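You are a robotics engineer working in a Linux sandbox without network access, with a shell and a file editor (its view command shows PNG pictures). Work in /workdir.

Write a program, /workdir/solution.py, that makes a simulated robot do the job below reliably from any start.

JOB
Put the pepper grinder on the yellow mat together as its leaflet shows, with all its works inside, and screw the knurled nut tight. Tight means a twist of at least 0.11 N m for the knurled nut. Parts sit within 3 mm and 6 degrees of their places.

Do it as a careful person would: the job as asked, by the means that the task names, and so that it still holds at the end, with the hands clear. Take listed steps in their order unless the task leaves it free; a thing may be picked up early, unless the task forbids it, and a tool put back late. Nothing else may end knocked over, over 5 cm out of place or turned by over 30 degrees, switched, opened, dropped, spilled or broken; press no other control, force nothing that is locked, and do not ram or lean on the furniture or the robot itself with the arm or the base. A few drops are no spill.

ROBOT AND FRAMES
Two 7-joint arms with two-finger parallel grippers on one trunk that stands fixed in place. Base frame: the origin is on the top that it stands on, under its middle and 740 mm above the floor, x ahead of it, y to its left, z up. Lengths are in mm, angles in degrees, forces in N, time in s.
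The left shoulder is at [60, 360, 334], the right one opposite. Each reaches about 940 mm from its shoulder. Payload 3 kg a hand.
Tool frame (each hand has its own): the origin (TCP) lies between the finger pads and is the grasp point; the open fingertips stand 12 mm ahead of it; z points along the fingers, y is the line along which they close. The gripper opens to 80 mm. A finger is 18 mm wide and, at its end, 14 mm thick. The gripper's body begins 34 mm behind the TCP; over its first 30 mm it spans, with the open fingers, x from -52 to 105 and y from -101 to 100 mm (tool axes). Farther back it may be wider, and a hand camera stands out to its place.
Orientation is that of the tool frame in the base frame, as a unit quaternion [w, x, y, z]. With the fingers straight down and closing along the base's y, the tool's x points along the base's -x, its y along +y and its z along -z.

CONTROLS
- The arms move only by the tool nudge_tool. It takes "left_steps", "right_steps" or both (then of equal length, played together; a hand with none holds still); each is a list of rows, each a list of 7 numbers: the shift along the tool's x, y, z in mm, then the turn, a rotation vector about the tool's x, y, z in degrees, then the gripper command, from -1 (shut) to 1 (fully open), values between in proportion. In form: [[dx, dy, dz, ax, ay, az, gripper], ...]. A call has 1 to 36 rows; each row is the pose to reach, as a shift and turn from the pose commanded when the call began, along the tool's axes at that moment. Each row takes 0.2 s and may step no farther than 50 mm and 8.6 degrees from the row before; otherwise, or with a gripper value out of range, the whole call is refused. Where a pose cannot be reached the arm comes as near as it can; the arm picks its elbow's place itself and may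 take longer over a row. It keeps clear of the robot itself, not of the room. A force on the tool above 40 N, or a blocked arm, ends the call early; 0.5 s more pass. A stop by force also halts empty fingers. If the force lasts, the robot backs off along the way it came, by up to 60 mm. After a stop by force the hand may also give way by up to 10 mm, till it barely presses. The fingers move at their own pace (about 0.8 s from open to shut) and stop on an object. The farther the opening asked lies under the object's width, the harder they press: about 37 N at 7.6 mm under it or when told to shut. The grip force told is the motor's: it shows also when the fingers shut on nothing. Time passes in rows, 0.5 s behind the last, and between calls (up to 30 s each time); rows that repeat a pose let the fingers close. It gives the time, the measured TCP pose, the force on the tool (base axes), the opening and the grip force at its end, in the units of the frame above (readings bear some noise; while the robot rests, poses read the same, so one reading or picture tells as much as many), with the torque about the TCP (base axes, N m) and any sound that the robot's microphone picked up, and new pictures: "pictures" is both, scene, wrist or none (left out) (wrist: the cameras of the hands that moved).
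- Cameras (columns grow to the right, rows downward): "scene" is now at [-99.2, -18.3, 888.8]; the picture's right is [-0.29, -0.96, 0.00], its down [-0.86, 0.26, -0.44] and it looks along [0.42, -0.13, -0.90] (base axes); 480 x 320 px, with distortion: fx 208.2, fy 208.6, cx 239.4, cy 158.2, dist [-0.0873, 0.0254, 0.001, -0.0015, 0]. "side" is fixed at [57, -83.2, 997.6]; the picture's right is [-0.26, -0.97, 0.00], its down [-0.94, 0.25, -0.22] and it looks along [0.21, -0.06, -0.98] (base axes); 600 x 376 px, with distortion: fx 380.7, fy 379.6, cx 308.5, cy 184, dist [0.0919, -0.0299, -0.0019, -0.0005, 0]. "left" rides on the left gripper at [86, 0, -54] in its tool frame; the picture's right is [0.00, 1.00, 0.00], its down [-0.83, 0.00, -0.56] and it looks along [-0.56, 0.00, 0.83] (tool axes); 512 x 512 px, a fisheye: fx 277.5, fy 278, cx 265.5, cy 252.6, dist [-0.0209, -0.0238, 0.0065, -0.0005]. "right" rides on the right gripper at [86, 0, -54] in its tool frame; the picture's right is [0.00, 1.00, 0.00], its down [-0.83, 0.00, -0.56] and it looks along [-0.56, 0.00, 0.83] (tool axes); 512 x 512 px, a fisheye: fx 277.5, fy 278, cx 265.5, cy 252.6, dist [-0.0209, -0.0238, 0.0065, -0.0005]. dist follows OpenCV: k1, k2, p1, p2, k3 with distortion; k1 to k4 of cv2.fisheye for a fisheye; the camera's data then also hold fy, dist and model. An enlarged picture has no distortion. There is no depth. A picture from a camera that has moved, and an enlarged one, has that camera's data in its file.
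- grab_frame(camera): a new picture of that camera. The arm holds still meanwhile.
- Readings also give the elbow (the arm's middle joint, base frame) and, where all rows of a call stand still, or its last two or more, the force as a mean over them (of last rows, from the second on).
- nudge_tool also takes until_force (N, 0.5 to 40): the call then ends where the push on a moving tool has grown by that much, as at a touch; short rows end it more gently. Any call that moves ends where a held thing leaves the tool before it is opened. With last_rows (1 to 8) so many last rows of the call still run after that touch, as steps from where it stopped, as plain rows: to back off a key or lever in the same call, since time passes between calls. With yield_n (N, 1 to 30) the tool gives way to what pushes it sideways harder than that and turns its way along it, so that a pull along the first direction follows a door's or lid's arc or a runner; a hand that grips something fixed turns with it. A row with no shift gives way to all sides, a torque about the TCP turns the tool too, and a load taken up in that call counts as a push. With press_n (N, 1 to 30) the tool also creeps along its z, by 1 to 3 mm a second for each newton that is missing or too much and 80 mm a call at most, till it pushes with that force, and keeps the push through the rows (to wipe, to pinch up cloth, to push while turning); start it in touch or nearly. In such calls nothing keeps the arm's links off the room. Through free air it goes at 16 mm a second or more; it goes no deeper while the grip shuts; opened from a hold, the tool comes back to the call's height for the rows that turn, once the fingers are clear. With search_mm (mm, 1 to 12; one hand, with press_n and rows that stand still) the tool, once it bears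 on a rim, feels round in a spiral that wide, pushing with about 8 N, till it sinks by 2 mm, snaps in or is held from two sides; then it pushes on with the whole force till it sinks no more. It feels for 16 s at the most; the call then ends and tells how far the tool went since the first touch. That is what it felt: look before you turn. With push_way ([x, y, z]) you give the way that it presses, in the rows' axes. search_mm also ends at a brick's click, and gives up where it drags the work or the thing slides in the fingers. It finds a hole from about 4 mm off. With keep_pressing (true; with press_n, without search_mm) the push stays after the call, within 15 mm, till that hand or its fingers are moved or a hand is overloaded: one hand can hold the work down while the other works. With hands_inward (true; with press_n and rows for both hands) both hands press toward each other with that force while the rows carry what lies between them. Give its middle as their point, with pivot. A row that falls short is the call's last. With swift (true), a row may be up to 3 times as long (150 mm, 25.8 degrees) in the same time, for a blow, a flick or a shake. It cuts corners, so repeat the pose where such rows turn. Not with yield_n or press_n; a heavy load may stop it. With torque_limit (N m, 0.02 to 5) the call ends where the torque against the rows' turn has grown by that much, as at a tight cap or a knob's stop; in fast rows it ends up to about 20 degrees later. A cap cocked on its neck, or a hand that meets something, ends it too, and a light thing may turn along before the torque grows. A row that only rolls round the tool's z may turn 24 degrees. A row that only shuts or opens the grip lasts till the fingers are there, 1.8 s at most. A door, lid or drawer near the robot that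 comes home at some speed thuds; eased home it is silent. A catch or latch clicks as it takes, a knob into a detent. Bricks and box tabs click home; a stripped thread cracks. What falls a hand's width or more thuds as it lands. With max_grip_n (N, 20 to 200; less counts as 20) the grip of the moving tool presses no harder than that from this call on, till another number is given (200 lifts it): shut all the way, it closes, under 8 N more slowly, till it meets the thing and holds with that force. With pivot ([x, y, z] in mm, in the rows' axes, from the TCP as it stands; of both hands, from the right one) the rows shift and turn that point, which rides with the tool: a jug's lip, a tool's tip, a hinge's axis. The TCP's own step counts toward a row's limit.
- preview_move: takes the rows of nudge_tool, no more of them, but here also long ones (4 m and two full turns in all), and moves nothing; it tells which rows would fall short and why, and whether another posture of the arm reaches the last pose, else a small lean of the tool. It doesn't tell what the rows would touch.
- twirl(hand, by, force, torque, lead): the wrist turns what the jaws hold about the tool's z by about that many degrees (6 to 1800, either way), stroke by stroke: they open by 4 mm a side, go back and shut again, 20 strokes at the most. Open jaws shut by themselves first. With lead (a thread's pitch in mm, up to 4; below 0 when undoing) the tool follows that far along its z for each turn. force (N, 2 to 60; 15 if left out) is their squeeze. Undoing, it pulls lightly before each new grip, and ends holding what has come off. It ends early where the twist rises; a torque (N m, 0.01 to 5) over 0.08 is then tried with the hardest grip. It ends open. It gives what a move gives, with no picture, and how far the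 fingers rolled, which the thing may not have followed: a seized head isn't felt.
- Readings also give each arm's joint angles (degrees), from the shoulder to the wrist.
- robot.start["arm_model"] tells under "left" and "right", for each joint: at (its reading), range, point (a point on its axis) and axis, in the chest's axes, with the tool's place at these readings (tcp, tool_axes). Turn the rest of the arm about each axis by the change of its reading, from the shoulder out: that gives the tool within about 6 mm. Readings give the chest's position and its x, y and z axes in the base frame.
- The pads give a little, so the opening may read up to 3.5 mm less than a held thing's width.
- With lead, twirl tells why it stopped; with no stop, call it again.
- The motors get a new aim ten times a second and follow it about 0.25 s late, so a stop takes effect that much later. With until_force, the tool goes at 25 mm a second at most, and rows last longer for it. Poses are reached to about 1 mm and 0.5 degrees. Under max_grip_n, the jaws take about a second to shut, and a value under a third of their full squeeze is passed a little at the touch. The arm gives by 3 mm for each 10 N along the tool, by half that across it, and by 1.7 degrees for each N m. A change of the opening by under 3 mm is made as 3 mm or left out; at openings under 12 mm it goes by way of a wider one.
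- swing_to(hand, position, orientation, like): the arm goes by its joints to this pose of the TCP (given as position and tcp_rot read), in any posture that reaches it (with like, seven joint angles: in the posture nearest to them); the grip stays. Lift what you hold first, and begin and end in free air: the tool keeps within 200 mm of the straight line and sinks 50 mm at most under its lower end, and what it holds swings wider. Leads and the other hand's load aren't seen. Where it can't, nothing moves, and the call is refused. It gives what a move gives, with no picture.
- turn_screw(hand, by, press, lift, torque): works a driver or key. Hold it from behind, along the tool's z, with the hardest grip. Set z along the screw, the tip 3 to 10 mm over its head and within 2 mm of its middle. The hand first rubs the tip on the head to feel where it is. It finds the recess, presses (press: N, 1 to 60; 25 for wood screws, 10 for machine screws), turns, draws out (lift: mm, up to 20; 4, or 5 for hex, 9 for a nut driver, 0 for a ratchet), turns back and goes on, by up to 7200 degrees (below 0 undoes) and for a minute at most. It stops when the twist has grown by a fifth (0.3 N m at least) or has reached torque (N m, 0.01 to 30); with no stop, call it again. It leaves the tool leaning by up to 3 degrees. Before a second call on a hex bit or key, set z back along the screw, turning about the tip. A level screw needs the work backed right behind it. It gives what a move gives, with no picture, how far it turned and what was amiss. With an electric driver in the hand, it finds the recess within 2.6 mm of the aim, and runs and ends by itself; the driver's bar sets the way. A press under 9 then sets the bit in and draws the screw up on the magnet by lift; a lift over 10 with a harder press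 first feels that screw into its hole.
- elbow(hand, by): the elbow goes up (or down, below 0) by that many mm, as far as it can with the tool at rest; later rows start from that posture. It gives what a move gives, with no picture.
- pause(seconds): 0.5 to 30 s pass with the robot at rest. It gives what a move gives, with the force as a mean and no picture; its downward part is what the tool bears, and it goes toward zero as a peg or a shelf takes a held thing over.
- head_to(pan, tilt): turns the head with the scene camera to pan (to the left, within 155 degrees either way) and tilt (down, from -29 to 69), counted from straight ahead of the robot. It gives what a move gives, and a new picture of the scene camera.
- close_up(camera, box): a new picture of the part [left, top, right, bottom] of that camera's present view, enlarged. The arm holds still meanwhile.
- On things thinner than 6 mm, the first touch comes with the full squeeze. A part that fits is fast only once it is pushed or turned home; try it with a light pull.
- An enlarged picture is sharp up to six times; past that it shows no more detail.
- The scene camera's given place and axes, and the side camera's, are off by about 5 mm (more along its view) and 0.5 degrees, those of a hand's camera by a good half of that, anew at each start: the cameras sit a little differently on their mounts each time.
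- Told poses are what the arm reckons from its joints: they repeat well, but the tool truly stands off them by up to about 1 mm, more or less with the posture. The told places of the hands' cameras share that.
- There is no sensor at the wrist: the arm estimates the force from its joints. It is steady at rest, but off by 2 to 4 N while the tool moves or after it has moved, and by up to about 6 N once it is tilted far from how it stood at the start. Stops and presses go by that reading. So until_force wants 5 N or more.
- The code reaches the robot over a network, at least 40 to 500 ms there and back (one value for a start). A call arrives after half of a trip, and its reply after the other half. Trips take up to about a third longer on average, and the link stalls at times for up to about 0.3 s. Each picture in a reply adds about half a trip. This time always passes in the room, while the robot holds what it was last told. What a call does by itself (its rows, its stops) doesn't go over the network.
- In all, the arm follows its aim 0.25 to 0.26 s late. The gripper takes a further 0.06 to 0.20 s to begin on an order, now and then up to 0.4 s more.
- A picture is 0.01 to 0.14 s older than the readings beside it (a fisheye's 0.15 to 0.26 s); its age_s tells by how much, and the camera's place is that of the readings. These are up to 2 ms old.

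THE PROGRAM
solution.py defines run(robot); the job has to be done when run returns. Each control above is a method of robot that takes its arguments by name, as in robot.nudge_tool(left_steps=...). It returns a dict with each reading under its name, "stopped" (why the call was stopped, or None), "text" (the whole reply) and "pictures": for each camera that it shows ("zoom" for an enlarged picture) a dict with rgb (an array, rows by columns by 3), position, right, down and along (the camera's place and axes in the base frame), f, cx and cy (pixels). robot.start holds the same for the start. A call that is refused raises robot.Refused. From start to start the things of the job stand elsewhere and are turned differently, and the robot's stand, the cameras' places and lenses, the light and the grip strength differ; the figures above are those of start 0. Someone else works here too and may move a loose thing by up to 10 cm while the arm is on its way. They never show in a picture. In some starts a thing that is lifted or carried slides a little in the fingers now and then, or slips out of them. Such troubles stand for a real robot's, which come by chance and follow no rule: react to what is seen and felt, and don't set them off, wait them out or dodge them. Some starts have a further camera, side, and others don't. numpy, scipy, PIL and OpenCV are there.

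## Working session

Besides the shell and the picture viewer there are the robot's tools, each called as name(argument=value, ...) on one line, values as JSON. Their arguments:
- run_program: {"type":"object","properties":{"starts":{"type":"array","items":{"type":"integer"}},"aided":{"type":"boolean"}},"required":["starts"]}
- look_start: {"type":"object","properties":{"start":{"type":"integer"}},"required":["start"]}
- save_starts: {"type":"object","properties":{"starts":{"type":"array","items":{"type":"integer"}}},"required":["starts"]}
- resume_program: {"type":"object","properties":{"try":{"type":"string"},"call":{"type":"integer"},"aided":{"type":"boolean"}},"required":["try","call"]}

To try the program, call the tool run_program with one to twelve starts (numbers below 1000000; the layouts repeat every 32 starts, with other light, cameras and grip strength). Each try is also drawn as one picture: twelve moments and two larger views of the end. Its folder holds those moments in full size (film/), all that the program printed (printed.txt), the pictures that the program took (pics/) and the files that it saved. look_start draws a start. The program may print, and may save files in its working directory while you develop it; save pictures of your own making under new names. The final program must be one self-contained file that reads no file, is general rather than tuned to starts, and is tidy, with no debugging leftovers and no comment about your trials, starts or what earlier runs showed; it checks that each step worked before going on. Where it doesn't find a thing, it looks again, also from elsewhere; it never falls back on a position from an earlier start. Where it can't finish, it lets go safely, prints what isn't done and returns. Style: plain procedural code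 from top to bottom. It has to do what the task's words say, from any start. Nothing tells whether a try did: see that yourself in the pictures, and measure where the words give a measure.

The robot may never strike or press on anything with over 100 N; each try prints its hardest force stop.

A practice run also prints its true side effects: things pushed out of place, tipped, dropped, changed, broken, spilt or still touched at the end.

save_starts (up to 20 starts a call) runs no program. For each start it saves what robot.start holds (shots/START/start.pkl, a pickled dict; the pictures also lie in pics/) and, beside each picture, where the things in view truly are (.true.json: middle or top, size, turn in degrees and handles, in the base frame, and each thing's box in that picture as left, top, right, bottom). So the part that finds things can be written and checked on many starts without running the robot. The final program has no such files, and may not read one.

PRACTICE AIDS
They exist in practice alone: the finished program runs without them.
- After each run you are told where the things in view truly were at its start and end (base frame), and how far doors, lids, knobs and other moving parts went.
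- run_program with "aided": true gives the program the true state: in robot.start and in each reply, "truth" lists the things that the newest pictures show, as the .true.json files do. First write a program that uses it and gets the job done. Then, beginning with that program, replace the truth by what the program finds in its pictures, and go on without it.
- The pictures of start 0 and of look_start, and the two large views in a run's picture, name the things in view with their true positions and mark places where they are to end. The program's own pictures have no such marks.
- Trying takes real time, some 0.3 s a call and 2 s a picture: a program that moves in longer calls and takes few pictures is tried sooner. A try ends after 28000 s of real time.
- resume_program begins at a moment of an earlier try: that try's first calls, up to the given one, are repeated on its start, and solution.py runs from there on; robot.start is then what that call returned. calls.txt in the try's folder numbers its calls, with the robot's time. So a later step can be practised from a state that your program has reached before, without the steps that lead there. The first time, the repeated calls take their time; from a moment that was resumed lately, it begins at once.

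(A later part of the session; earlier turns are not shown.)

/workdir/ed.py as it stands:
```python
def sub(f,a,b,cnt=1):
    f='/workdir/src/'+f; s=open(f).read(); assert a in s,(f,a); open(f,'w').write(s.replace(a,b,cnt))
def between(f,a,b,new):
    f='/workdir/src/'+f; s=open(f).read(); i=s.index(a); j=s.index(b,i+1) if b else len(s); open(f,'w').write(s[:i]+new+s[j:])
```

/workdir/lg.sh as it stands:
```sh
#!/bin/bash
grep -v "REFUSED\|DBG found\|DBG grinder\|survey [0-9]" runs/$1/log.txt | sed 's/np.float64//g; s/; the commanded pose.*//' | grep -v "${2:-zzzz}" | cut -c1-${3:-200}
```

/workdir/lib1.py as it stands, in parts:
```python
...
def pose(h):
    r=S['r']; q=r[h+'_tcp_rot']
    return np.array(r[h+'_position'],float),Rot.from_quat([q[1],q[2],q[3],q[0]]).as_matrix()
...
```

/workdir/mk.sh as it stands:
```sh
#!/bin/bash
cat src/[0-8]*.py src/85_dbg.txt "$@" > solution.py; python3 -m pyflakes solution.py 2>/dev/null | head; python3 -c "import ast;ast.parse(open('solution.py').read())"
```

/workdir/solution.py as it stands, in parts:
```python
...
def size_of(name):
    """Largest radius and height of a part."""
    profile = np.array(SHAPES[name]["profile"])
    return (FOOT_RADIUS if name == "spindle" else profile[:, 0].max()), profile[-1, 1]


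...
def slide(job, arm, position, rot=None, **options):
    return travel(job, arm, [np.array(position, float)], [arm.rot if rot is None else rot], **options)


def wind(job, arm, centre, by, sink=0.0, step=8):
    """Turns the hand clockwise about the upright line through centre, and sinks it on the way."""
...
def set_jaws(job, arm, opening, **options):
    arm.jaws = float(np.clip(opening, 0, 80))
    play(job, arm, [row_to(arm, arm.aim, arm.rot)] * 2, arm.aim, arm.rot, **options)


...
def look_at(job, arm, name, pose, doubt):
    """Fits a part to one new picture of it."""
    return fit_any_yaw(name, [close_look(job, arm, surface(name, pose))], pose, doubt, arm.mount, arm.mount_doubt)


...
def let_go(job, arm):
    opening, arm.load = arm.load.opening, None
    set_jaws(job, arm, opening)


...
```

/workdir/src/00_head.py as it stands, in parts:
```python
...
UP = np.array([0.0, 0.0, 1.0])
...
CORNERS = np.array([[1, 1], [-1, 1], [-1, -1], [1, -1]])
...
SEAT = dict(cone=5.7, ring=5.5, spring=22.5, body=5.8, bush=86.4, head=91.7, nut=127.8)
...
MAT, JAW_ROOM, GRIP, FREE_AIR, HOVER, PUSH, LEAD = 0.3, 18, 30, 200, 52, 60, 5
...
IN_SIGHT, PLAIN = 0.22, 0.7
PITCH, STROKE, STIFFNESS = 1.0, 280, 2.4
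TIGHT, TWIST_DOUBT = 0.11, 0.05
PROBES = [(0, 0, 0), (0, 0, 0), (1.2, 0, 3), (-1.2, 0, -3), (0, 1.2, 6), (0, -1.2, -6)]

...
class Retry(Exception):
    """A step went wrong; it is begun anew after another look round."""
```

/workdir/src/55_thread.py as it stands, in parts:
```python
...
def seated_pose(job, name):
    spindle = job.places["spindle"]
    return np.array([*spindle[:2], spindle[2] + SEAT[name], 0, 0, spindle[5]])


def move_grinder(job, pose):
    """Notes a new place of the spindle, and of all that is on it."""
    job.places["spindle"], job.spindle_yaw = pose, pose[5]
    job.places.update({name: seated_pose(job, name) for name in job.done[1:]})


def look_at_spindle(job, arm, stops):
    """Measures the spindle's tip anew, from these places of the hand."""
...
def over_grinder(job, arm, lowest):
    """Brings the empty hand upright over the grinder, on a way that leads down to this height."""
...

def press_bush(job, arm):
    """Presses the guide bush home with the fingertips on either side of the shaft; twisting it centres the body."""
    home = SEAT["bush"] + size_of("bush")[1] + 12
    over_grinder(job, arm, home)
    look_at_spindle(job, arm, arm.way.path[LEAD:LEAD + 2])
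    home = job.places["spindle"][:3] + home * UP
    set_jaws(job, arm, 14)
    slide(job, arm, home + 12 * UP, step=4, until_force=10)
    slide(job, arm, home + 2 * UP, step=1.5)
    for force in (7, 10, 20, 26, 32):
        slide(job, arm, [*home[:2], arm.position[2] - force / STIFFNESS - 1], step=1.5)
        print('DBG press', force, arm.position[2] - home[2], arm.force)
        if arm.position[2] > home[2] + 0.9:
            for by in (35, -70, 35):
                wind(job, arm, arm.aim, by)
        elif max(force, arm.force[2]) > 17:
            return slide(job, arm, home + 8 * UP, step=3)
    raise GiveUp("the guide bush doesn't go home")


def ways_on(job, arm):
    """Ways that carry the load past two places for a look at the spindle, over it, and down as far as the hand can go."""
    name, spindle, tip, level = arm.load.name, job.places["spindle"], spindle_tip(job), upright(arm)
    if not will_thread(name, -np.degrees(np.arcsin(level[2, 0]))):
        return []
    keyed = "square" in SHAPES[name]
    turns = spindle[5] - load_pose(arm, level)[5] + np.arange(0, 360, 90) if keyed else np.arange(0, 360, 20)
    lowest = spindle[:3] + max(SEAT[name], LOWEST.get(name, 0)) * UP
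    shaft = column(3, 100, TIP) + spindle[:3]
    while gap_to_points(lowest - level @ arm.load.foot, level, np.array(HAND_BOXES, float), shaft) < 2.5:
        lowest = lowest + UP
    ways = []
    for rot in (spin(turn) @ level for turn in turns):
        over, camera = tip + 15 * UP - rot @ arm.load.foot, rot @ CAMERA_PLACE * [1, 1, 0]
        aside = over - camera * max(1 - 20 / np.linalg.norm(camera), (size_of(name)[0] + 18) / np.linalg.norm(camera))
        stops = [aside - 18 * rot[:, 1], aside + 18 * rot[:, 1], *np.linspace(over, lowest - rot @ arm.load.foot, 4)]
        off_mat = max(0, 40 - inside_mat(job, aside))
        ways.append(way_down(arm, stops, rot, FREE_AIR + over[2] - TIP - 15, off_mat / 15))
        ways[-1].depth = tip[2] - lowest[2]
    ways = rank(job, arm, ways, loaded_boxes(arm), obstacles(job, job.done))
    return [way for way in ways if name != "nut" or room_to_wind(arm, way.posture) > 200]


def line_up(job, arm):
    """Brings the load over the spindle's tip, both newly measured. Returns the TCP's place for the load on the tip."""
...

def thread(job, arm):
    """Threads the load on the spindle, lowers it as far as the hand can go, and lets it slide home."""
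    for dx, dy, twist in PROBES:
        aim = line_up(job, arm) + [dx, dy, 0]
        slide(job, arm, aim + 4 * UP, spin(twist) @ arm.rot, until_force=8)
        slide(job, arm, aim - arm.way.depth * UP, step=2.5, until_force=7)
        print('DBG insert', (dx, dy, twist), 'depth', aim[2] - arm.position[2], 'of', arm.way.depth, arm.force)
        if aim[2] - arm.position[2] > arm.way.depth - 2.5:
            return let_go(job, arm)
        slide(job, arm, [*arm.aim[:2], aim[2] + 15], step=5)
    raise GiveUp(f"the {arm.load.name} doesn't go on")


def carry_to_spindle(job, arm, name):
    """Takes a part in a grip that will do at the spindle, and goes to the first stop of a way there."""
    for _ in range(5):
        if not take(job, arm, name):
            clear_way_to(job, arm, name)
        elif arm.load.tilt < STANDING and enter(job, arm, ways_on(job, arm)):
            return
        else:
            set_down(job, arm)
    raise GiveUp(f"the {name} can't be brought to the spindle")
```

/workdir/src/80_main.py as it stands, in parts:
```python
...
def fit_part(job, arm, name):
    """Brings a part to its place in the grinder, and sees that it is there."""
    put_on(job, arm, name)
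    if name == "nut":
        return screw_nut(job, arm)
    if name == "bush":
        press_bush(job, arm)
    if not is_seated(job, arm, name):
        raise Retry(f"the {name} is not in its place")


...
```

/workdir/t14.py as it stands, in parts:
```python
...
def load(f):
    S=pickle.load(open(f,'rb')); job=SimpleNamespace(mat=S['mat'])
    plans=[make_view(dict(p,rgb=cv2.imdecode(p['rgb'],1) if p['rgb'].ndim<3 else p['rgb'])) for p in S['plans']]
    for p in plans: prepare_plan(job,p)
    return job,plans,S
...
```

```bash
cd /workdir && cp old/final_v2.py solution.py; cut -c1-330 runs/066_start28/log.txt
```

```text
OUT time_s: 470.9
left_position: [350.1, 360.2, 420.1]
left_tcp_rot: [-0.002, -0.001, 1.0, 0.001]
left_ft_force: [0.8, -0.2, 0.8]
left_wrist_torque: [0.0, 0.05, -0.04]
left_opening: 80.0
left_grip_force: 0.1
left_joint angles: [0.7, -50.0, -0.5, 148.2, -0.5, 82.0, 0.5]
left_elbow: [-129.1, 362.9, 599.9]
    [ 430.9 -546.5  112.6] [ 1.2 -0.5  1.4] tool z [-0.09 -0.19 -0.98] {'body': ([0.0, -1.0], [24.0, 113.0], 3), 'ring': ([1.0, 1.0], [6.0, 25.0], 0), 'cone': ([0.0, 1.0], [6.0, 23.0], 0), 'spring': ([1.0, 1.0], [23.0, 43.0], 0), 'spindle': ([0.0, 0.0], [0.0, 135.0], 0)}
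    [ 431.1 -546.5  112.6] [ 0.8 -0.5  3.8] tool z [-0.09 -0.19 -0.98] {'body': ([1.0, -1.0], [24.0, 113.0], 2), 'ring': ([1.0, 1.0], [6.0, 25.0], 1), 'cone': ([0.0, 1.0], [6.0, 23.0], 0), 'spring': ([1.0, 1.0], [23.0, 43.0], 0), 'spindle': ([0.0, 0.0], [0.0, 135.0], 0)}
    [ 431.4 -546.3  112.5] [-0.1 -0.4  6.9] tool z [-0.09 -0.19 -0.98] {'body': ([1.0, -1.0], [24.0, 113.0], 2), 'ring': ([1.0, 1.0], [6.0, 26.0], 2), 'cone': ([1.0, 1.0], [6.0, 23.0], 0), 'spring': ([1.0, 1.0], [23.0, 43.0], 0), 'spindle': ([0.0, 0.0], [0.0, 135.0], 0)}
    [ 431.3 -546.   112.4] [ 0.6 -1.4  8.9] tool z [-0.09 -0.19 -0.98] {'body': ([1.0, 0.0], [24.0, 113.0], 2), 'ring': ([1.0, 1.0], [6.0, 26.0], 2), 'cone': ([1.0, 1.0], [6.0, 23.0], 0), 'spring': ([1.0, 1.0], [23.0, 43.0], 0), 'spindle': ([0.0, 0.0], [0.0, 135.0], 0)}
    [ 431.4 -546.   112.3] [ 0.8 -1.3  8.6] tool z [-0.09 -0.19 -0.98] {'body': ([1.0, 0.0], [24.0, 113.0], 2), 'ring': ([1.0, 2.0], [6.0, 26.0], 2), 'cone': ([1.0, 1.0], [6.0, 23.0], 0), 'spring': ([1.0, 1.0], [23.0, 43.0], 0), 'spindle': ([0.0, 0.0], [0.0, 135.0], 0)}
    [ 431.4 -546.4  112.1] [-1.  -1.9 11.4] tool z [-0.09 -0.19 -0.98] {'body': ([0.0, 0.0], [24.0, 112.0], 2), 'ring': ([0.0, 2.0], [6.0, 26.0], 3), 'cone': ([0.0, 1.0], [6.0, 23.0], 0), 'spring': ([0.0, 1.0], [23.0, 43.0], 0), 'spindle': ([0.0, 0.0], [0.0, 135.0], 0)}
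    [ 431.7 -546.3  112.1] [-1.4 -2.1 14.3] tool z [-0.09 -0.19 -0.98] {'body': ([0.0, -1.0], [24.0, 112.0], 2), 'ring': ([0.0, 1.0], [6.0, 26.0], 3), 'cone': ([0.0, 0.0], [6.0, 23.0], 0), 'spring': ([0.0, 0.0], [23.0, 43.0], 0), 'spindle': ([0.0, 0.0], [0.0, 135.0], 0)}
    [ 431.9 -546.3  112. ] [-2.2 -1.7 16.9] tool z [-0.09 -0.19 -0.98] {'body': ([0.0, -1.0], [24.0, 112.0], 1), 'ring': ([0.0, 1.0], [6.0, 27.0], 3), 'cone': ([0.0, 0.0], [6.0, 23.0], 0), 'spring': ([0.0, 0.0], [23.0, 43.0], 0), 'spindle': ([0.0, 0.0], [0.0, 135.0], 0)}
    [ 432.2 -547.   111.7] [-2.4 -2.3 19.5] tool z [-0.09 -0.19 -0.98] {'body': ([1.0, -1.0], [24.0, 111.0], 1), 'ring': ([0.0, 1.0], [5.0, 27.0], 4), 'cone': ([0.0, 0.0], [6.0, 23.0], 0), 'spring': ([0.0, 0.0], [23.0, 43.0], 0), 'spindle': ([0.0, 0.0], [0.0, 135.0], 0)}
  [18] !! truth moved ring [ 431. -544.   16. -103.    4.] -> [ 431. -544.   15. -102.    0.]
    [ 432.1 -547.   111.3] [-0.2 -1.3  1.9] tool z [-0.09 -0.19 -0.98] {'body': ([0.0, 1.0], [6.0, 92.0], 0), 'ring': ([0.0, 1.0], [6.0, 25.0], 0), 'cone': ([0.0, 0.0], [6.0, 23.0], 0), 'spring': ([0.0, 0.0], [23.0, 43.0], 0), 'spindle': ([0.0, 0.0], [0.0, 135.0], 0)}
calls 19 cpu 0.689694703
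```

```bash
cd /workdir && python - <<'E'
from ed import sub, between
s=open('src/55_thread.py').read()
i,j=s.index('def press_bush('),s.index('def ways_on(')
s=s[:i]+'''def look_before_pressing(job, arm, name):
    """Measures where the grinder stands: by the spindle's tip, or by the head, which may all but hide the tip."""
    if name != "head":
        return look_at_spindle(job, arm, arm.way.path[LEAD:LEAD + 2])
    seen = look_at(job, arm, name, seated_pose(job, name), [1.5, 1.5, 3, 1.5, 1.5, 3])
    if seen.found[0] < 2 * IN_SIGHT:
        raise Retry("the head is not where it was")
    move_grinder(job, np.array([*seen.pose[:2], *job.places["spindle"][2:]]))


def press_home(job, arm, name):
    """Presses a part into its seat with the fingertips on either side of the shaft; twisting the bush centres the body."""
    height = SEAT[name] + size_of(name)[1] + 12
    over_grinder(job, arm, height)
    look_before_pressing(job, arm, name)
    home = job.places["spindle"][:3] + height * UP
    set_jaws(job, arm, 14)
    slide(job, arm, home + 12 * UP, step=4, until_force=10)
    slide(job, arm, home + 2 * UP, step=1.5)
    for force in (7, 10, 20, 26, 31):
        slide(job, arm, [*home[:2], arm.position[2] - force / STIFFNESS - 1], step=1.5)
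        print('DBG press', name, force, arm.position[2] - home[2], arm.force, RAW.get(name, {}).get('foot_top_z'))
        down = arm.position[2] < home[2] + 0.9
        if down and max(force, arm.force[2]) > 17:
            break
        if name == "bush" and not down:
            for by in (35, -70, 35):
                wind(job, arm, arm.aim, by)
    slide(job, arm, home + 8 * UP, step=3)


'''+s[j:]
i,j=s.index('def thread('),s.index('def carry_to_spindle(')
s=s[:i]+'''def thread(job, arm):
    """Threads the load on the spindle, lowers it as far as the hand or a tight seat allows, and lets it go."""
    name = arm.load.name
    for dx, dy in PROBES:
        aim = line_up(job, arm) + [dx, dy, 0]
        slide(job, arm, aim + 4 * UP, until_force=8)
        slide(job, arm, aim - arm.way.depth * UP, step=2.5, until_force=7)
        print('DBG insert', name, (dx, dy), 'depth', aim[2] - arm.position[2], 'of', arm.way.depth, arm.force)
        if aim[2] - arm.position[2] > arm.way.depth - (6.5 if name in PRESSED else 2.5):
            if name == "head":
                wind(job, arm, arm.aim + arm.rot @ arm.load.foot, -HEAD_DRAG)
            return let_go(job, arm)
        slide(job, arm, [*arm.aim[:2], aim[2] + 15], step=5)
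    raise Retry(f"the {name} doesn't go on in this grip")


'''+s[j:]
open('src/55_thread.py','w').write(s)
sub('00_head.py','PROBES = [(0, 0, 0), (0, 0, 0), (1.2, 0, 3), (-1.2, 0, -3), (0, 1.2, 6), (0, -1.2, -6)]',
'''PROBES = 1.2 * np.array([(0, 0), (0, 0), (1, 0), (-1, 0), (0, 1), (0, -1), *CORNERS])

# The parts whose seats may be tight, and how far the nut drags the head round within its play on the square shaft.
PRESSED, HEAD_DRAG = ("bush", "head"), 3''')
sub('80_main.py','''    if name == "bush":
        press_bush(job, arm)
''','''    if name in PRESSED:
        press_home(job, arm, name)
''')
E
cat > /tmp/p.txt <<'E'
_lan=look_at_nut
def look_at_nut(job,arm):
    r=_lan(job,arm); print('  REL head',(TRUTH['head'][3]-TRUTH['spindle'][3]+45)%90-45,RAW['head']['foot_top_z'],RAW['nut']['foot_top_z'],'seen %.1f'%r); return r
_is=is_seated
def is_seated(job,arm,name,*a):
    r=_is(job,arm,name,*a)
    if name in('head','cone'): print('  REL seated',name,(TRUTH[name][3]-TRUTH['spindle'][3]+45)%90-45,RAW[name]['foot_top_z'],'spindle yaw error',(job.places['spindle'][5]-TRUTH['spindle'][3]+45)%90-45)
    return r
E
./mk.sh /tmp/p.txt; grep -n "def look_at(" -A8 solution.py; grep -n "def spin(" -A4 solution.py
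```

```text
965:def look_at(job, arm, name, pose, doubt):
966-    """Fits a part to one new picture of it."""
967-    return fit_any_yaw(name, [close_look(job, arm, surface(name, pose))], pose, doubt, arm.mount, arm.mount_doubt)
968-
969-
970-def load_pose(arm, rot=None):
971-    rot = arm.rot if rot is None else rot
972-    return pose_of(arm.position + rot @ arm.load.foot, rot @ arm.load.rot)
973-
84:def spin(yaw):
85-    return Rot.from_euler("z", yaw, degrees=True).as_matrix()
86-
87-
88-def tool_axes(yaw, lean=0):
```

run_program(starts=[65,71,7], aided=true)

```text
start 65: the program ran to its end; ended at 944 s after 503 calls; force stops 0; side effects: none; picture: runs/067_start65/film.png
truly, at the start (base frame, mm): grinder spindle middle [452.0, -218.0, 67.0], turned -98.0 degrees; grinding cone middle [160.0, -256.0, 9.0], turned -76.0 degrees; grinding ring middle [290.0, -124.0, 9.0], turned 81.0 degrees; grinder spring middle [419.0, -290.0, 10.0], turned 32.0 degrees; grinder body middle [172.0, -98.0, 43.0], turned 11.0 degrees; guide bush middle [435.0, -100.0, 6.0], turned -82.0 degrees; grinder head middle [336.0, -281.0, 18.0], turned -112.0 degrees; knurled nut middle [266.0, -192.0, 9.0], turned 31.0 degrees; leaflet middle [636.0, -200.0, 133.0], turned -88.0 degrees; cheese slate middle [425.0, 95.0, 7.0], turned -90.0 degrees; goat cheese box middle [425.0, 180.0, 14.0], turned -80.0 degrees; leaflet middle [634.0, 295.0, 133.0], turned -90.0 degrees; leaflet middle [951.0, 105.0, 133.0], turned 90.0 degrees
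truly, at the end (base frame, mm): grinder spindle middle [452.0, -218.0, 67.0], turned 116.0 degrees; grinding cone middle [453.0, -218.0, 15.0], turned 26.0 degrees; grinding ring middle [453.0, -218.0, 15.0], turned -5.0 degrees; grinder spring middle [452.0, -217.0, 33.0], turned 27.0 degrees; grinder body middle [452.0, -218.0, 49.0], turned -97.0 degrees; guide bush middle [452.0, -218.0, 93.0], turned 109.0 degrees; grinder head middle [452.0, -218.0, 110.0], turned -154.0 degrees; knurled nut middle [452.0, -218.0, 136.0], turned -92.0 degrees; leaflet middle [636.0, -200.0, 133.0], turned -88.0 degrees; gauze panel middle [346.0, 450.0, 48.0], turned -90.0 degrees; gauze panel middle [388.0, 450.0, 48.0], turned -90.0 degrees; gauze panel middle [304.0, 450.0, 48.0], turned -90.0 degrees; gauze panel middle [262.0, 450.0, 48.0], turned -90.0 degrees; cheese slate middle [425.0, 95.0, 7.0], turned -90.0 degrees; cheese safe frame middle [328.0, 295.0, 57.0], turned -90.0 degrees; panel holder middle [325.0, 450.0, 9.0], turned -90.0 degrees
[500] The pepper grinder is put together and its nut is tight.
[503] calls 503 cpu 42.584862914

start 71: the program ran to its end; ended at 1271 s after 604 calls; force stops 0; side effects: none; picture: runs/067_start71/film.png
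truly, at the start (base frame, mm): grinder spindle middle [453.0, -83.0, 67.0], turned 13.0 degrees; grinding cone middle [444.0, -256.0, 9.0], turned 20.0 degrees; grinding ring middle [307.0, -205.0, 9.0], turned 77.0 degrees; grinder spring middle [436.0, -139.0, 10.0], turned -94.0 degrees; grinder body middle [302.0, -63.0, 43.0], turned -77.0 degrees; guide bush middle [188.0, -63.0, 6.0], turned -174.0 degrees; grinder head middle [236.0, -217.0, 18.0], turned -17.0 degrees; knurled nut middle [386.0, -292.0, 9.0], turned -175.0 degrees; leaflet middle [638.0, -161.0, 133.0], turned -90.0 degrees; cheese slate middle [425.0, 95.0, 7.0], turned -90.0 degrees; leaflet middle [634.0, 295.0, 133.0], turned -90.0 degrees; goat cheese box middle [425.0, 180.0, 14.0], turned -80.0 degrees; cheese safe roof middle [290.0, 132.0, 16.0], turned -90.0 degrees; cheese safe frame middle [328.0, 295.0, 57.0], turned -90.0 degrees; leaflet middle [951.0, 105.0, 133.0], turned 90.0 degrees
truly, at the end (base frame, mm): grinder spindle middle [452.0, -90.0, 67.0], turned -170.0 degrees; grinding cone middle [452.0, -90.0, 15.0], turned 10.0 degrees; grinding ring middle [452.0, -90.0, 15.0], turned -47.0 degrees; grinder spring middle [451.0, -89.0, 33.0], turned -94.0 degrees; grinder body middle [452.0, -89.0, 49.0], turned 42.0 degrees; guide bush middle [452.0, -90.0, 92.0], turned 26.0 degrees; grinder head middle [452.0, -90.0, 110.0], turned -83.0 degrees; knurled nut middle [452.0, -90.0, 136.0], turned 69.0 degrees; cheese slate middle [425.0, 95.0, 7.0], turned -90.0 degrees; leaflet middle [638.0, -161.0, 133.0], turned -90.0 degrees; cheese safe roof middle [290.0, 132.0, 16.0], turned -90.0 degrees; goat cheese box middle [425.0, 180.0, 14.0], turned -80.0 degrees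; gauze panel middle [346.0, 450.0, 48.0], turned -90.0 degrees; gauze panel middle [388.0, 450.0, 48.0], turned -90.0 degrees; gauze panel middle [304.0, 450.0, 48.0], turned -90.0 degrees; gauze panel middle [262.0, 450.0, 48.0], turned -90.0 degrees
[64] Looking round again: the cone is not where it was.
[601] The pepper grinder is put together and its nut is tight.
[604] calls 604 cpu 89.921090137

start 7: the program ran to its end; ended at 1138 s after 537 calls; force stops 1, the hardest at 40 N; side effects: none; picture: runs/067_start7/film.png
truly, at the start (base frame, mm): grinder spindle middle [453.0, -83.0, 67.0], turned 13.0 degrees; grinding cone middle [444.0, -256.0, 9.0], turned 20.0 degrees; grinding ring middle [307.0, -205.0, 9.0], turned 77.0 degrees; grinder spring middle [436.0, -139.0, 10.0], turned -94.0 degrees; grinder body middle [302.0, -63.0, 43.0], turned -77.0 degrees; guide bush middle [188.0, -63.0, 6.0], turned -174.0 degrees; grinder head middle [236.0, -217.0, 18.0], turned -17.0 degrees; knurled nut middle [386.0, -292.0, 9.0], turned -175.0 degrees; leaflet middle [634.0, 295.0, 133.0], turned -90.0 degrees; leaflet middle [638.0, -161.0, 133.0], turned -90.0 degrees; cheese slate middle [425.0, 95.0, 7.0], turned -90.0 degrees; goat cheese box middle [425.0, 180.0, 14.0], turned -80.0 degrees; leaflet middle [951.0, 105.0, 133.0], turned 90.0 degrees; cheese safe roof middle [290.0, 132.0, 16.0], turned -90.0 degrees; cheese safe frame middle [328.0, 295.0, 57.0], turned -90.0 degrees
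truly, at the end (base frame, mm): grinder spindle middle [452.0, -83.0, 67.0], turned -157.0 degrees; grinding cone middle [452.0, -83.0, 15.0], turned 22.0 degrees; grinding ring middle [452.0, -83.0, 15.0], turned -12.0 degrees; grinder spring middle [452.0, -83.0, 33.0], turned -84.0 degrees; grinder body middle [452.0, -83.0, 49.0], turned 59.0 degrees; guide bush middle [452.0, -83.0, 92.0], turned 60.0 degrees; grinder head middle [452.0, -83.0, 110.0], turned -157.0 degrees; knurled nut middle [452.0, -83.0, 136.0], turned -113.0 degrees; cheese slate middle [425.0, 95.0, 7.0], turned -90.0 degrees; leaflet middle [638.0, -161.0, 133.0], turned -90.0 degrees; cheese safe roof middle [290.0, 132.0, 16.0], turned -90.0 degrees; goat cheese box middle [425.0, 180.0, 14.0], turned -80.0 degrees; gauze panel middle [346.0, 450.0, 48.0], turned -90.0 degrees; gauze panel middle [388.0, 450.0, 48.0], turned -90.0 degrees; gauze panel middle [304.0, 450.0, 48.0], turned -90.0 degrees; gauze panel middle [262.0, 450.0, 48.0], turned -90.0 degrees
[534] The pepper grinder is put together and its nut is tight.
[537] calls 537 cpu 57.888003044
```

```bash
cd /workdir && cp old/final_v2.py solution.py; for s in 65 71 7; do echo == $s; grep -h "REL\|DBG press\|DBG insert\|DBG net\|look_before_pressing" runs/067_start$s/log.txt | sed 's/np.float64//g' | cut -c1-170; done
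```

```text
== 65
DBG insert cone ((0.0), (0.0)) depth 100.32298683944649 of 100.29999891596674 [-0.2 -2.6  0.2]
  REL seated cone 0.0 [6.0, 23.0] spindle yaw error 0.5215515579333783
DBG insert ring ((0.0), (0.0)) depth 48.06817619297456 of 47.499994059941514 [ 1.6  0.3 -0.2]
DBG insert spring ((0.0), (0.0)) depth 47.307994786052475 of 47.49999791428883 [ 1.8 -0.1  0.1]
DBG insert body ((0.0), (0.0)) depth 117.17437735031464 of 117.19999682201741 [1.9 0.  0.5]
DBG insert bush ((0.0), (0.0)) depth 44.44826724583332 of 44.499995367506216 [ 0.9 -0.4  1.9]
DBG press bush 7 -0.20782195843101192 [-0.1 -0.2  6.5] [87.0, 98.0]
DBG press bush 10 -0.20782195843101192 [-2.1  0.5 14.2] [87.0, 98.0]
DBG press bush 20 -0.30782195843102045 [-3.4 -1.3 23.9] [87.0, 98.0]
DBG insert head ((0.0), (0.0)) depth 39.590166264539135 of 42.299995546198375 [ 2.4 -0.8  0.3]
  [250] fit 49 look_before_pressing head [ 453.85 -217.93   95.22   -0.3    -0.41   -7.29] d [-0.06  0.06  2.65 -0.3  -0.41  0.47] found [0.87] T [ 453. -218.  114.   -4.
DBG press head 7 1.9355200682654186 [ 0.5 -2.   9.1] [94.0, 130.0]
DBG press head 10 1.5355200682654413 [-1.1 -2.4 14.2] [94.0, 130.0]
DBG press head 20 -0.4644799317345587 [-0.5 -2.1 19. ] [92.0, 128.0]
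  REL seated head 4.0 [92.0, 128.0] spindle yaw error -0.040200971592383894
  REL head 2.0 [92.0, 128.0] [133.0, 150.0] seen 4.3
  REL head 2.0 [92.0, 128.0] [132.0, 149.0] seen 3.6
  REL head 2.0 [92.0, 128.0] [132.0, 149.0] seen 2.8
  REL head 2.0 [92.0, 128.0] [131.0, 148.0] seen 1.9
  REL head 2.0 [92.0, 128.0] [130.0, 147.0] seen 1.2
  REL head 2.0 [92.0, 128.0] [129.0, 146.0] seen 0.5
  REL head 2.0 [92.0, 128.0] [128.0, 145.0] seen -0.1
  REL head 2.0 [92.0, 128.0] [128.0, 145.0] seen -0.9
  REL head 2.0 [92.0, 128.0] [128.0, 145.0] seen -0.9
  REL head 2.0 [92.0, 128.0] [128.0, 145.0] seen -0.9
DBG net 0.17359174231845984 9.5
  REL head 1.0 [92.0, 128.0] [128.0, 145.0] seen -0.8
  REL head 1.0 [92.0, 128.0] [128.0, 145.0] seen -0.9
DBG net 0.1369327465556426 9.5
  REL head 1.0 [92.0, 128.0] [128.0, 145.0] seen -1.0
  REL head 1.0 [92.0, 128.0] [128.0, 145.0] seen -1.1
DBG net 0.2234927939375839 10.0
  REL head 0.0 [92.0, 128.0] [128.0, 145.0] seen -1.0
== 71
DBG insert cone ((0.0), (0.0)) depth 45.19007047367688 of 45.299999631291996 [0.7 0.6 0.6]
  REL seated cone 0.0 [6.0, 23.0] spindle yaw error 0.10126884745615428
DBG insert ring ((0.0), (0.0)) depth 47.5511778158629 of 47.49999972231136 [ 3.1  0.2 -0.8]
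DBG insert spring ((0.0), (0.0)) depth 47.957716960340434 of 48.49999980909641 [ 2.1 -1.   1. ]
DBG insert body ((0.0), (0.0)) depth 116.95638060690175 of 117.19999994376522 [ 1.7 -0.6 -0.7]
DBG insert bush ((0.0), (0.0)) depth 11.529351604636247 of 44.49999977241363 [ 2.1 -0.1  1.2]
DBG insert bush ((0.0), (0.0)) depth 44.78677104777046 of 44.49999977241363 [ 1.1 -0.2 -0.2]
DBG press bush 7 2.90983486757456 [-1.  -0.9 11.5] [90.0, 101.0]
DBG press bush 10 0.20983486757455694 [-2.1 -3.5 12.3] [87.0, 98.0]
DBG press bush 20 0.10983486757456262 [-5.4 -4.8 22.1] [87.0, 98.0]
DBG insert head ((0.0), (0.0)) depth 42.22493570463439 of 42.299998576507434 [ 2.3 -0.6 -0.1]
  [336] fit 50 look_before_pressing head [454.04 -83.54  91.32  -0.27  -0.23  13.3 ] d [-0.08  0.81 -0.71 -0.27 -0.23  0.3 ] found [0.84] T [454. -83. 110. 106.   0.]
DBG press head 7 0.06735576042296998 [-0.6 -1.5  4.4] [92.0, 128.0]
DBG press head 10 0.06735576042296998 [-1.4 -3.2 10.9] [92.0, 128.0]
DBG press head 20 -0.13264423957704707 [-2.5 -4.5 20.4] [92.0, 128.0]
  REL seated head 3.0 [92.0, 128.0] spindle yaw error -0.275734505233423
  REL head -2.0 [92.0, 128.0] [133.0, 150.0] seen 4.2
  REL head -2.0 [92.0, 128.0] [132.0, 149.0] seen 3.4
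  REL head -1.0 [92.0, 128.0] [132.0, 149.0] seen 2.7
  REL head -2.0 [92.0, 128.0] [131.0, 148.0] seen 2.1
  REL head -1.0 [92.0, 128.0] [130.0, 147.0] seen 1.2
  REL head -1.0 [92.0, 128.0] [129.0, 146.0] seen 0.6
  REL head -1.0 [92.0, 128.0] [129.0, 146.0] seen -0.5
  REL head -1.0 [92.0, 128.0] [128.0, 145.0] seen -0.8
  REL head -1.0 [92.0, 128.0] [128.0, 145.0] seen -0.9
  REL head -1.0 [92.0, 128.0] [128.0, 145.0] seen -0.9
DBG net 0.15294709409356058 9.5
  REL head -2.0 [92.0, 128.0] [128.0, 145.0] seen -1.1
  REL head -2.0 [92.0, 128.0] [128.0, 145.0] seen -1.3
DBG net 0.1622171400707361 10.0
  REL head -3.0 [92.0, 128.0] [128.0, 145.0] seen -1.1
  REL head -3.0 [92.0, 128.0] [128.0, 145.0] seen -1.1
DBG net 0.1447626020881019 10.0
  REL head -3.0 [92.0, 128.0] [128.0, 145.0] seen -0.9
== 7
DBG insert cone ((0.0), (0.0)) depth 45.68256803523013 of 45.29999936942747 [-0.5 -0.3  0.5]
  REL seated cone -1.0 [6.0, 23.0] spindle yaw error 0.13085544735152155
DBG insert ring ((0.0), (0.0)) depth 47.45002044676785 of 47.49999932012118 [0.9 1.  1.5]
DBG insert spring ((0.0), (0.0)) depth 48.472199542242805 of 48.49999990852393 [0.3 0.  0.7]
DBG insert body ((0.0), (0.0)) depth 116.55590159219899 of 116.19999986727841 [-0.4 -0.3  0.6]
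DBG insert bush ((0.0), (0.0)) depth 44.30552905916895 of 44.49999980960544 [1.  0.1 2.4]
DBG press bush 7 2.928311797750652 [-2.4 -2.2  7.5] [90.0, 101.0]
DBG press bush 10 0.8283117977506578 [-2.1 -3.  14.2] [88.0, 99.0]
DBG press bush 20 0.028311797750660617 [-3.1 -3.8 22.2] [87.0, 98.0]
DBG insert head ((0.0), (0.0)) depth 42.62319118185937 of 42.299983728854386 [-0.2 -1.   0.3]
  [268] fit 49 look_before_pressing head [452.81 -82.26  91.45  -0.12  -0.04  13.13] d [ 0.58  0.4  -0.67 -0.12 -0.04  0.33] found [0.85] T [453. -82. 110.  16.   0.]
DBG press head 7 0.38038663402352313 [-0.4 -0.9  5.4] [92.0, 128.0]
DBG press head 10 0.2803866340235288 [-1.6 -0.2 12.8] [92.0, 128.0]
DBG press head 20 -0.2196133659764712 [-2.6 -2.7 22. ] [92.0, 128.0]
  REL seated head 4.0 [92.0, 128.0] spindle yaw error 0.1973377603882298
  REL head 2.0 [92.0, 128.0] [133.0, 150.0] seen 4.7
  REL head 3.0 [92.0, 128.0] [132.0, 149.0] seen 3.9
  REL head 3.0 [92.0, 128.0] [132.0, 149.0] seen 3.3
  REL head 3.0 [92.0, 128.0] [131.0, 148.0] seen 2.1
  REL head 2.0 [92.0, 128.0] [130.0, 147.0] seen 1.4
  REL head 2.0 [92.0, 128.0] [129.0, 146.0] seen 0.7
  REL head 2.0 [92.0, 128.0] [129.0, 146.0] seen -0.2
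  REL head 2.0 [92.0, 128.0] [128.0, 145.0] seen -0.7
  REL head 2.0 [92.0, 128.0] [128.0, 145.0] seen -0.7
  REL head 2.0 [92.0, 128.0] [128.0, 145.0] seen -0.8
DBG net 0.1540831019232549 9.5
  REL head 1.0 [92.0, 128.0] [128.0, 145.0] seen -1.2
  REL head 1.0 [92.0, 128.0] [128.0, 145.0] seen -1.0
DBG net 0.1832656046764175 10.0
  REL head 0.0 [92.0, 128.0] [128.0, 145.0] seen -0.9
  REL head 0.0 [92.0, 128.0] [128.0, 145.0] seen -0.7
DBG net 0.15758966414805092 10.0
  REL head 0.0 [92.0, 128.0] [128.0, 145.0] seen -1.0
```

```bash
cd /workdir; grep -n ">> nudge\|>> swing" runs/067_start7/log.txt | sed 's/np.float64//g' | cut -c1-330; echo; grep -n -B8 -A8 "40 N\|above 40\|over 40" runs/067_start7/log.txt | sed 's/np.float64//g' | cut -c1-260 | head -60
```

```text
112:  [300] >> nudge_tool ["stopped in row 5 (right hand): the force on the tool changed by as much as was asked; the commanded pose now lies on the row's line, as far along as the tool got"]
125:  [344] >> nudge_tool ["stopped in row 4 (right hand): the force on the tool changed by as much as was asked; the commanded pose now lies on the row's line, as far along as the tool got"]
162:  [527] >> nudge_tool ['stopped in row 4 (right hand): the force on the tool passed its limit at 40 N (the readings are from after the stop); the commanded pose is now the measured one']

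154-  REL head 1.0 [92.0, 128.0] [128.0, 145.0] seen -1.0
155-DBG twist 0.218 14 tq,lag,F,z [  0.24   0.18  19.47 143.18] [0.05 0.08 1.56 0.05] 143.1 spindle [453. -83.  67. 114.   0.]
156-DBG net 0.1832656046764175 10.0
157-  [495] fit 72 look_at_nut nut [449.88 -84.75 127.23   0.    -0.    -0.02] d [-0.82  1.17  0.11  0.   -0.   -0.02] found [0.61] T [451. -84. 136. 161.   0.]
158-  REL head 0.0 [92.0, 128.0] [128.0, 145.0] seen -0.9
159-DBG twist 0.019 14 tq,lag,F,z [  0.06  -0.06   0.58 144.65] [0.05 0.1  0.74 0.24] 144.6 spindle [451. -84.  67. 114.   0.]
160-  [512] fit 73 look_at_nut nut [449.86 -84.8  127.39   0.     0.    -0.02] d [-0.02 -0.05  0.16  0.    0.   -0.02] found [0.59] T [451. -84. 136. 161.   0.]
161-  REL head 0.0 [92.0, 128.0] [128.0, 145.0] seen -0.7
162:  [527] >> nudge_tool ['stopped in row 4 (right hand): the force on the tool passed its limit at 40 N (the readings are from after the stop); the commanded pose is now the measured one']
163-DBG twist 0.177 14 tq,lag,F,z [  0.18   0.18  15.62 143.2 ] [0.12 0.15 8.08 0.07] 143.3 spindle [ 452.  -83.   67. -157.    0.]
164-DBG net 0.15758966414805092 10.0
165-  [534] fit 74 look_at_nut nut [451.02 -83.61 127.09  -0.     0.     0.01] d [ 1.16  1.2  -0.29 -0.    0.    0.01] found [0.6] T [ 452.  -83.  136. -113.    0.]
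166-  REL head 0.0 [92.0, 128.0] [128.0, 145.0] seen -1.0
167-The pepper grinder is put together and its nut is tight.
168-calls 537 cpu 57.888003044
```

```bash
cd /workdir && ls && ls src && cat final.sh mk.sh && cat src/00_head.py && wc -l src/*
```

```text
build.sh
dev.py
dims.py
e1.py
e2.py
e3.py
e4.py
e5.py
e6.py
e7.py
ed.py
final.sh
geo14.pkl
kin.py
last.sh
lay.py
lg.sh
lib0.py
lib1.py
m.png
m1.png
mk.sh
mont.py
off.py
old
pics
prof.py
r1.py
runs
shots
showlog.py
shows.py
solution.py
src
start0
summ.py
sv.py
t1.py
t10.py
t11.py
t12.py
t13.py
t14.py
t15.py
t16.py
t17.py
t18.py
t19.py
t2.py
t20.py
t21.py
t22.py
t23.py
t24.py
t25.py
t26.py
t27.py
t28.py
t29.py
t3.py
t4.py
t5.py
t6.py
t7.py
t8.py
t9.py
tk.py
vis.py
00_head.py
10_kin.py
20_move.py
30_fit.py
40_find.py
45_survey.py
50_hand.py
54_room.py
55_thread.py
60_nut.py
80_main.py
85_dbg.txt
86_stub.txt
90_test.py
91_creep.py
92_head.txt
92_res.py
93_res.py
94_head.txt
95_x.txt
96_data.txt
#!/bin/bash
cat src/[0-8]*.py | grep -v DBG | sed -e :a -e '/^\n*$/{$d;N;ba' -e '}' > solution.py; python3 -c "import ast;ast.parse(open('solution.py').read())"; wc solution.py
#!/bin/bash
cat src/[0-8]*.py src/85_dbg.txt "$@" > solution.py; python3 -m pyflakes solution.py 2>/dev/null | head; python3 -c "import ast;ast.parse(open('solution.py').read())"
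"""Puts the pepper grinder together: spindle, cone, ring, spring, body, guide bush, head, knurled nut.

Lengths are in mm and angles in degrees. A part's pose is [x, y, z of its foot, lean about x, lean about y, yaw].
"""
from itertools import product
from types import SimpleNamespace

import cv2
import numpy as np
from scipy.spatial.transform import Rotation as Rot

UP = np.array([0.0, 0.0, 1.0])

# Outlines and rims are (radius, height) pairs; "square" is half the side of a square hole and its height;
# "rests" are the tilts at which a part can come to rest (ring, spring and bush are the same either way up);
# "colour" is brightness, redness and blueness, as logarithms of their ratios to those of the yellow mat.
SHAPES = {
    "spindle": dict(profile=[(3.0, 126.0), (3.0, 133.0), (2.0, 134.0)], rims=[(2.0, 134.0)], rests=(0, 101), colour=(0.05, -0.13, 0.45)),
    "cone": dict(profile=[(12.9, 0), (12.9, 7.5), (8.3, 17)], rims=[(8.3, 17), (12.7, 0)], square=(3.49, 17),
                 rests=(0, 117, 90, 180), colour=(-0.5, -0.15, 0.6)),
    "ring": dict(profile=[(17.8, 0), (19, 1.2), (19, 17.3), (17.8, 18.5)], rims=[(13.6, 18.5), (17.8, 18.5), (13.6, 0), (17.8, 0)],
                 rests=(0, 90), colour=(-0.05, -0.1, 0.6)),
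    "spring": dict(profile=[(6.7, 0.5), (6.7, 19.2)], rims=[(5.2, 19.6), (5.2, 0)], rests=(0, 90), colour=(-0.5, 0.14, -0.3)),
    "body": dict(profile=[(26, 0), (27, 2), (27, 14), (25, 78), (25, 84.5), (24, 86)], rims=[(13.85, 86), (19.3, 0)],
                 rests=(0, 92, 180), colour=(-0.85, 0.15, 0.5)),
    "bush": dict(profile=[(12.6, 0), (13.6, 1), (13.6, 10.4), (12.6, 11.4)], rims=[(4.82, 11.4), (4.82, 0)],
                 rests=(0, 90), colour=(-0.85, -0.2, 0.75)),
    "head": dict(profile=[(22, 0), (24, 3), (25.9, 12), (26, 19), (24.5, 25), (22.6, 30), (17, 34.3), (12, 36.2)],
                 rims=[(14, 0), (22, 0)], square=(3.49, 36.2), rests=(0, 95, 124, 141, 159, 180), colour=(-0.8, 0.17, 0.5)),
    "nut": dict(profile=[(8.1, 0), (10.5, 4.8), (10.5, 13), (7.7, 15.8), (3, 17.2)], rims=[(10.3, 13.5), (8.0, 0), (3.25, 0)],
                rests=(0, 90, 180), colour=(0.05, -0.2, 0.75)),
}
FOOT_RADIUS, FOOT_HEIGHT, SHAFT_HALF, SHOULDER, TIP = 26.85, 5.0, 3.21, 124.5, 134.0
CORNERS = np.array([[1, 1], [-1, 1], [-1, -1], [1, -1]])

# Width at the grip, height of the fingertips over the part's foot, and height of its foot in the grinder.
WIDTH = dict(spindle=7, cone=26, ring=38, spring=13.5, body=51, bush=27, head=52, nut=20.5)
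FINGERTIPS = dict(spindle=96, cone=2, ring=3, spring=3, body=73, bush=2.5, head=7, nut=3)
# For gripping a lying part by its end faces: their distance, and how far above its axis to grip.
END_FACES = dict(spindle=(5, 22), ring=(18.5, 13), bush=(11.4, 8), head=(36.2, 12), nut=(17.2, 4))
SEAT = dict(cone=5.7, ring=5.5, spring=22.5, body=5.8, bush=86.4, head=91.7, nut=127.8)
LOWEST, GRINDER_GRIP = dict(bush=89.5), 116
MAT, JAW_ROOM, GRIP, FREE_AIR, HOVER, PUSH, LEAD = 0.3, 18, 30, 200, 52, 60, 5
STANDING, UPSIDE_DOWN, LEANS = 20, 150, (0, -12, 12, -25, 24, -38, 34, -48, -55)
TIPPING = [*range(0, 54, 9), *range(54, -1, -9)]
IN_SIGHT, PLAIN = 0.22, 0.7
PITCH, STROKE, STIFFNESS = 1.0, 280, 2.4
TIGHT, TWIST_DOUBT = 0.11, 0.05
PROBES = 1.2 * np.array([(0, 0), (0, 0), (1, 0), (-1, 0), (0, 1), (0, -1), *CORNERS])

# The parts whose seats may be tight, and how far the nut drags the head round within its play on the square shaft.
PRESSED, HEAD_DRAG = ("bush", "head"), 3

# How high the things beside the mat may stand, by their distance from its edge.
NEIGHBOURS = [(52, 12), (66, 14), (80, 20), (95, 26), (110, 33), (130, 33), (155, 33), (180, 33), (210, 70), (210, 95), (210, 116)]

# The hand without its fingers, as boxes in the tool frame: palm, side box, camera, its bracket, wrist, knob, cable.
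HAND_BOXES = [[(-19, -102, -55), (19, 102, -34)], [(-24, -102, -100), (24, 102, -50)], [(-52, -16, -82), (-24, 16, -46)],
              [(68, -16, -78), (94, 16, -47.5)], [(94, -16, -80), (105, 16, -57)], [(24, -8, -95), (70, 8, -62)],
              [(-42, -42, -215), (42, 42, -95)], [(0, -88, -140), (75, 0, -95)], [(-8, 40, -115), (8, 105, -90)]]
CAMERA_PLACE = np.array([86.3, 0, -54.7])
MOUNT_DOUBT = np.array([3, 3, 3, 0.4, 0.4, 0.4])
CAMERA_AXES = np.array([[0, 1, 0], [-0.8267, 0, -0.5627], [-0.5627, 0, 0.8267]])


class GiveUp(Exception):
    """The job can't be finished."""


class Retry(Exception):
    """A step went wrong; it is begun anew after another look round."""


    73 src/00_head.py
   231 src/10_kin.py
   155 src/20_move.py
   194 src/30_fit.py
    89 src/40_find.py
   220 src/45_survey.py
   296 src/50_hand.py
   119 src/54_room.py
   144 src/55_thread.py
   123 src/60_nut.py
    93 src/80_main.py
    66 src/85_dbg.txt
    24 src/86_stub.txt
    30 src/90_test.py
    24 src/91_creep.py
    18 src/92_head.txt
    40 src/92_res.py
    33 src/93_res.py
    18 src/94_head.txt
    29 src/95_x.txt
    49 src/96_data.txt
  2068 total
```

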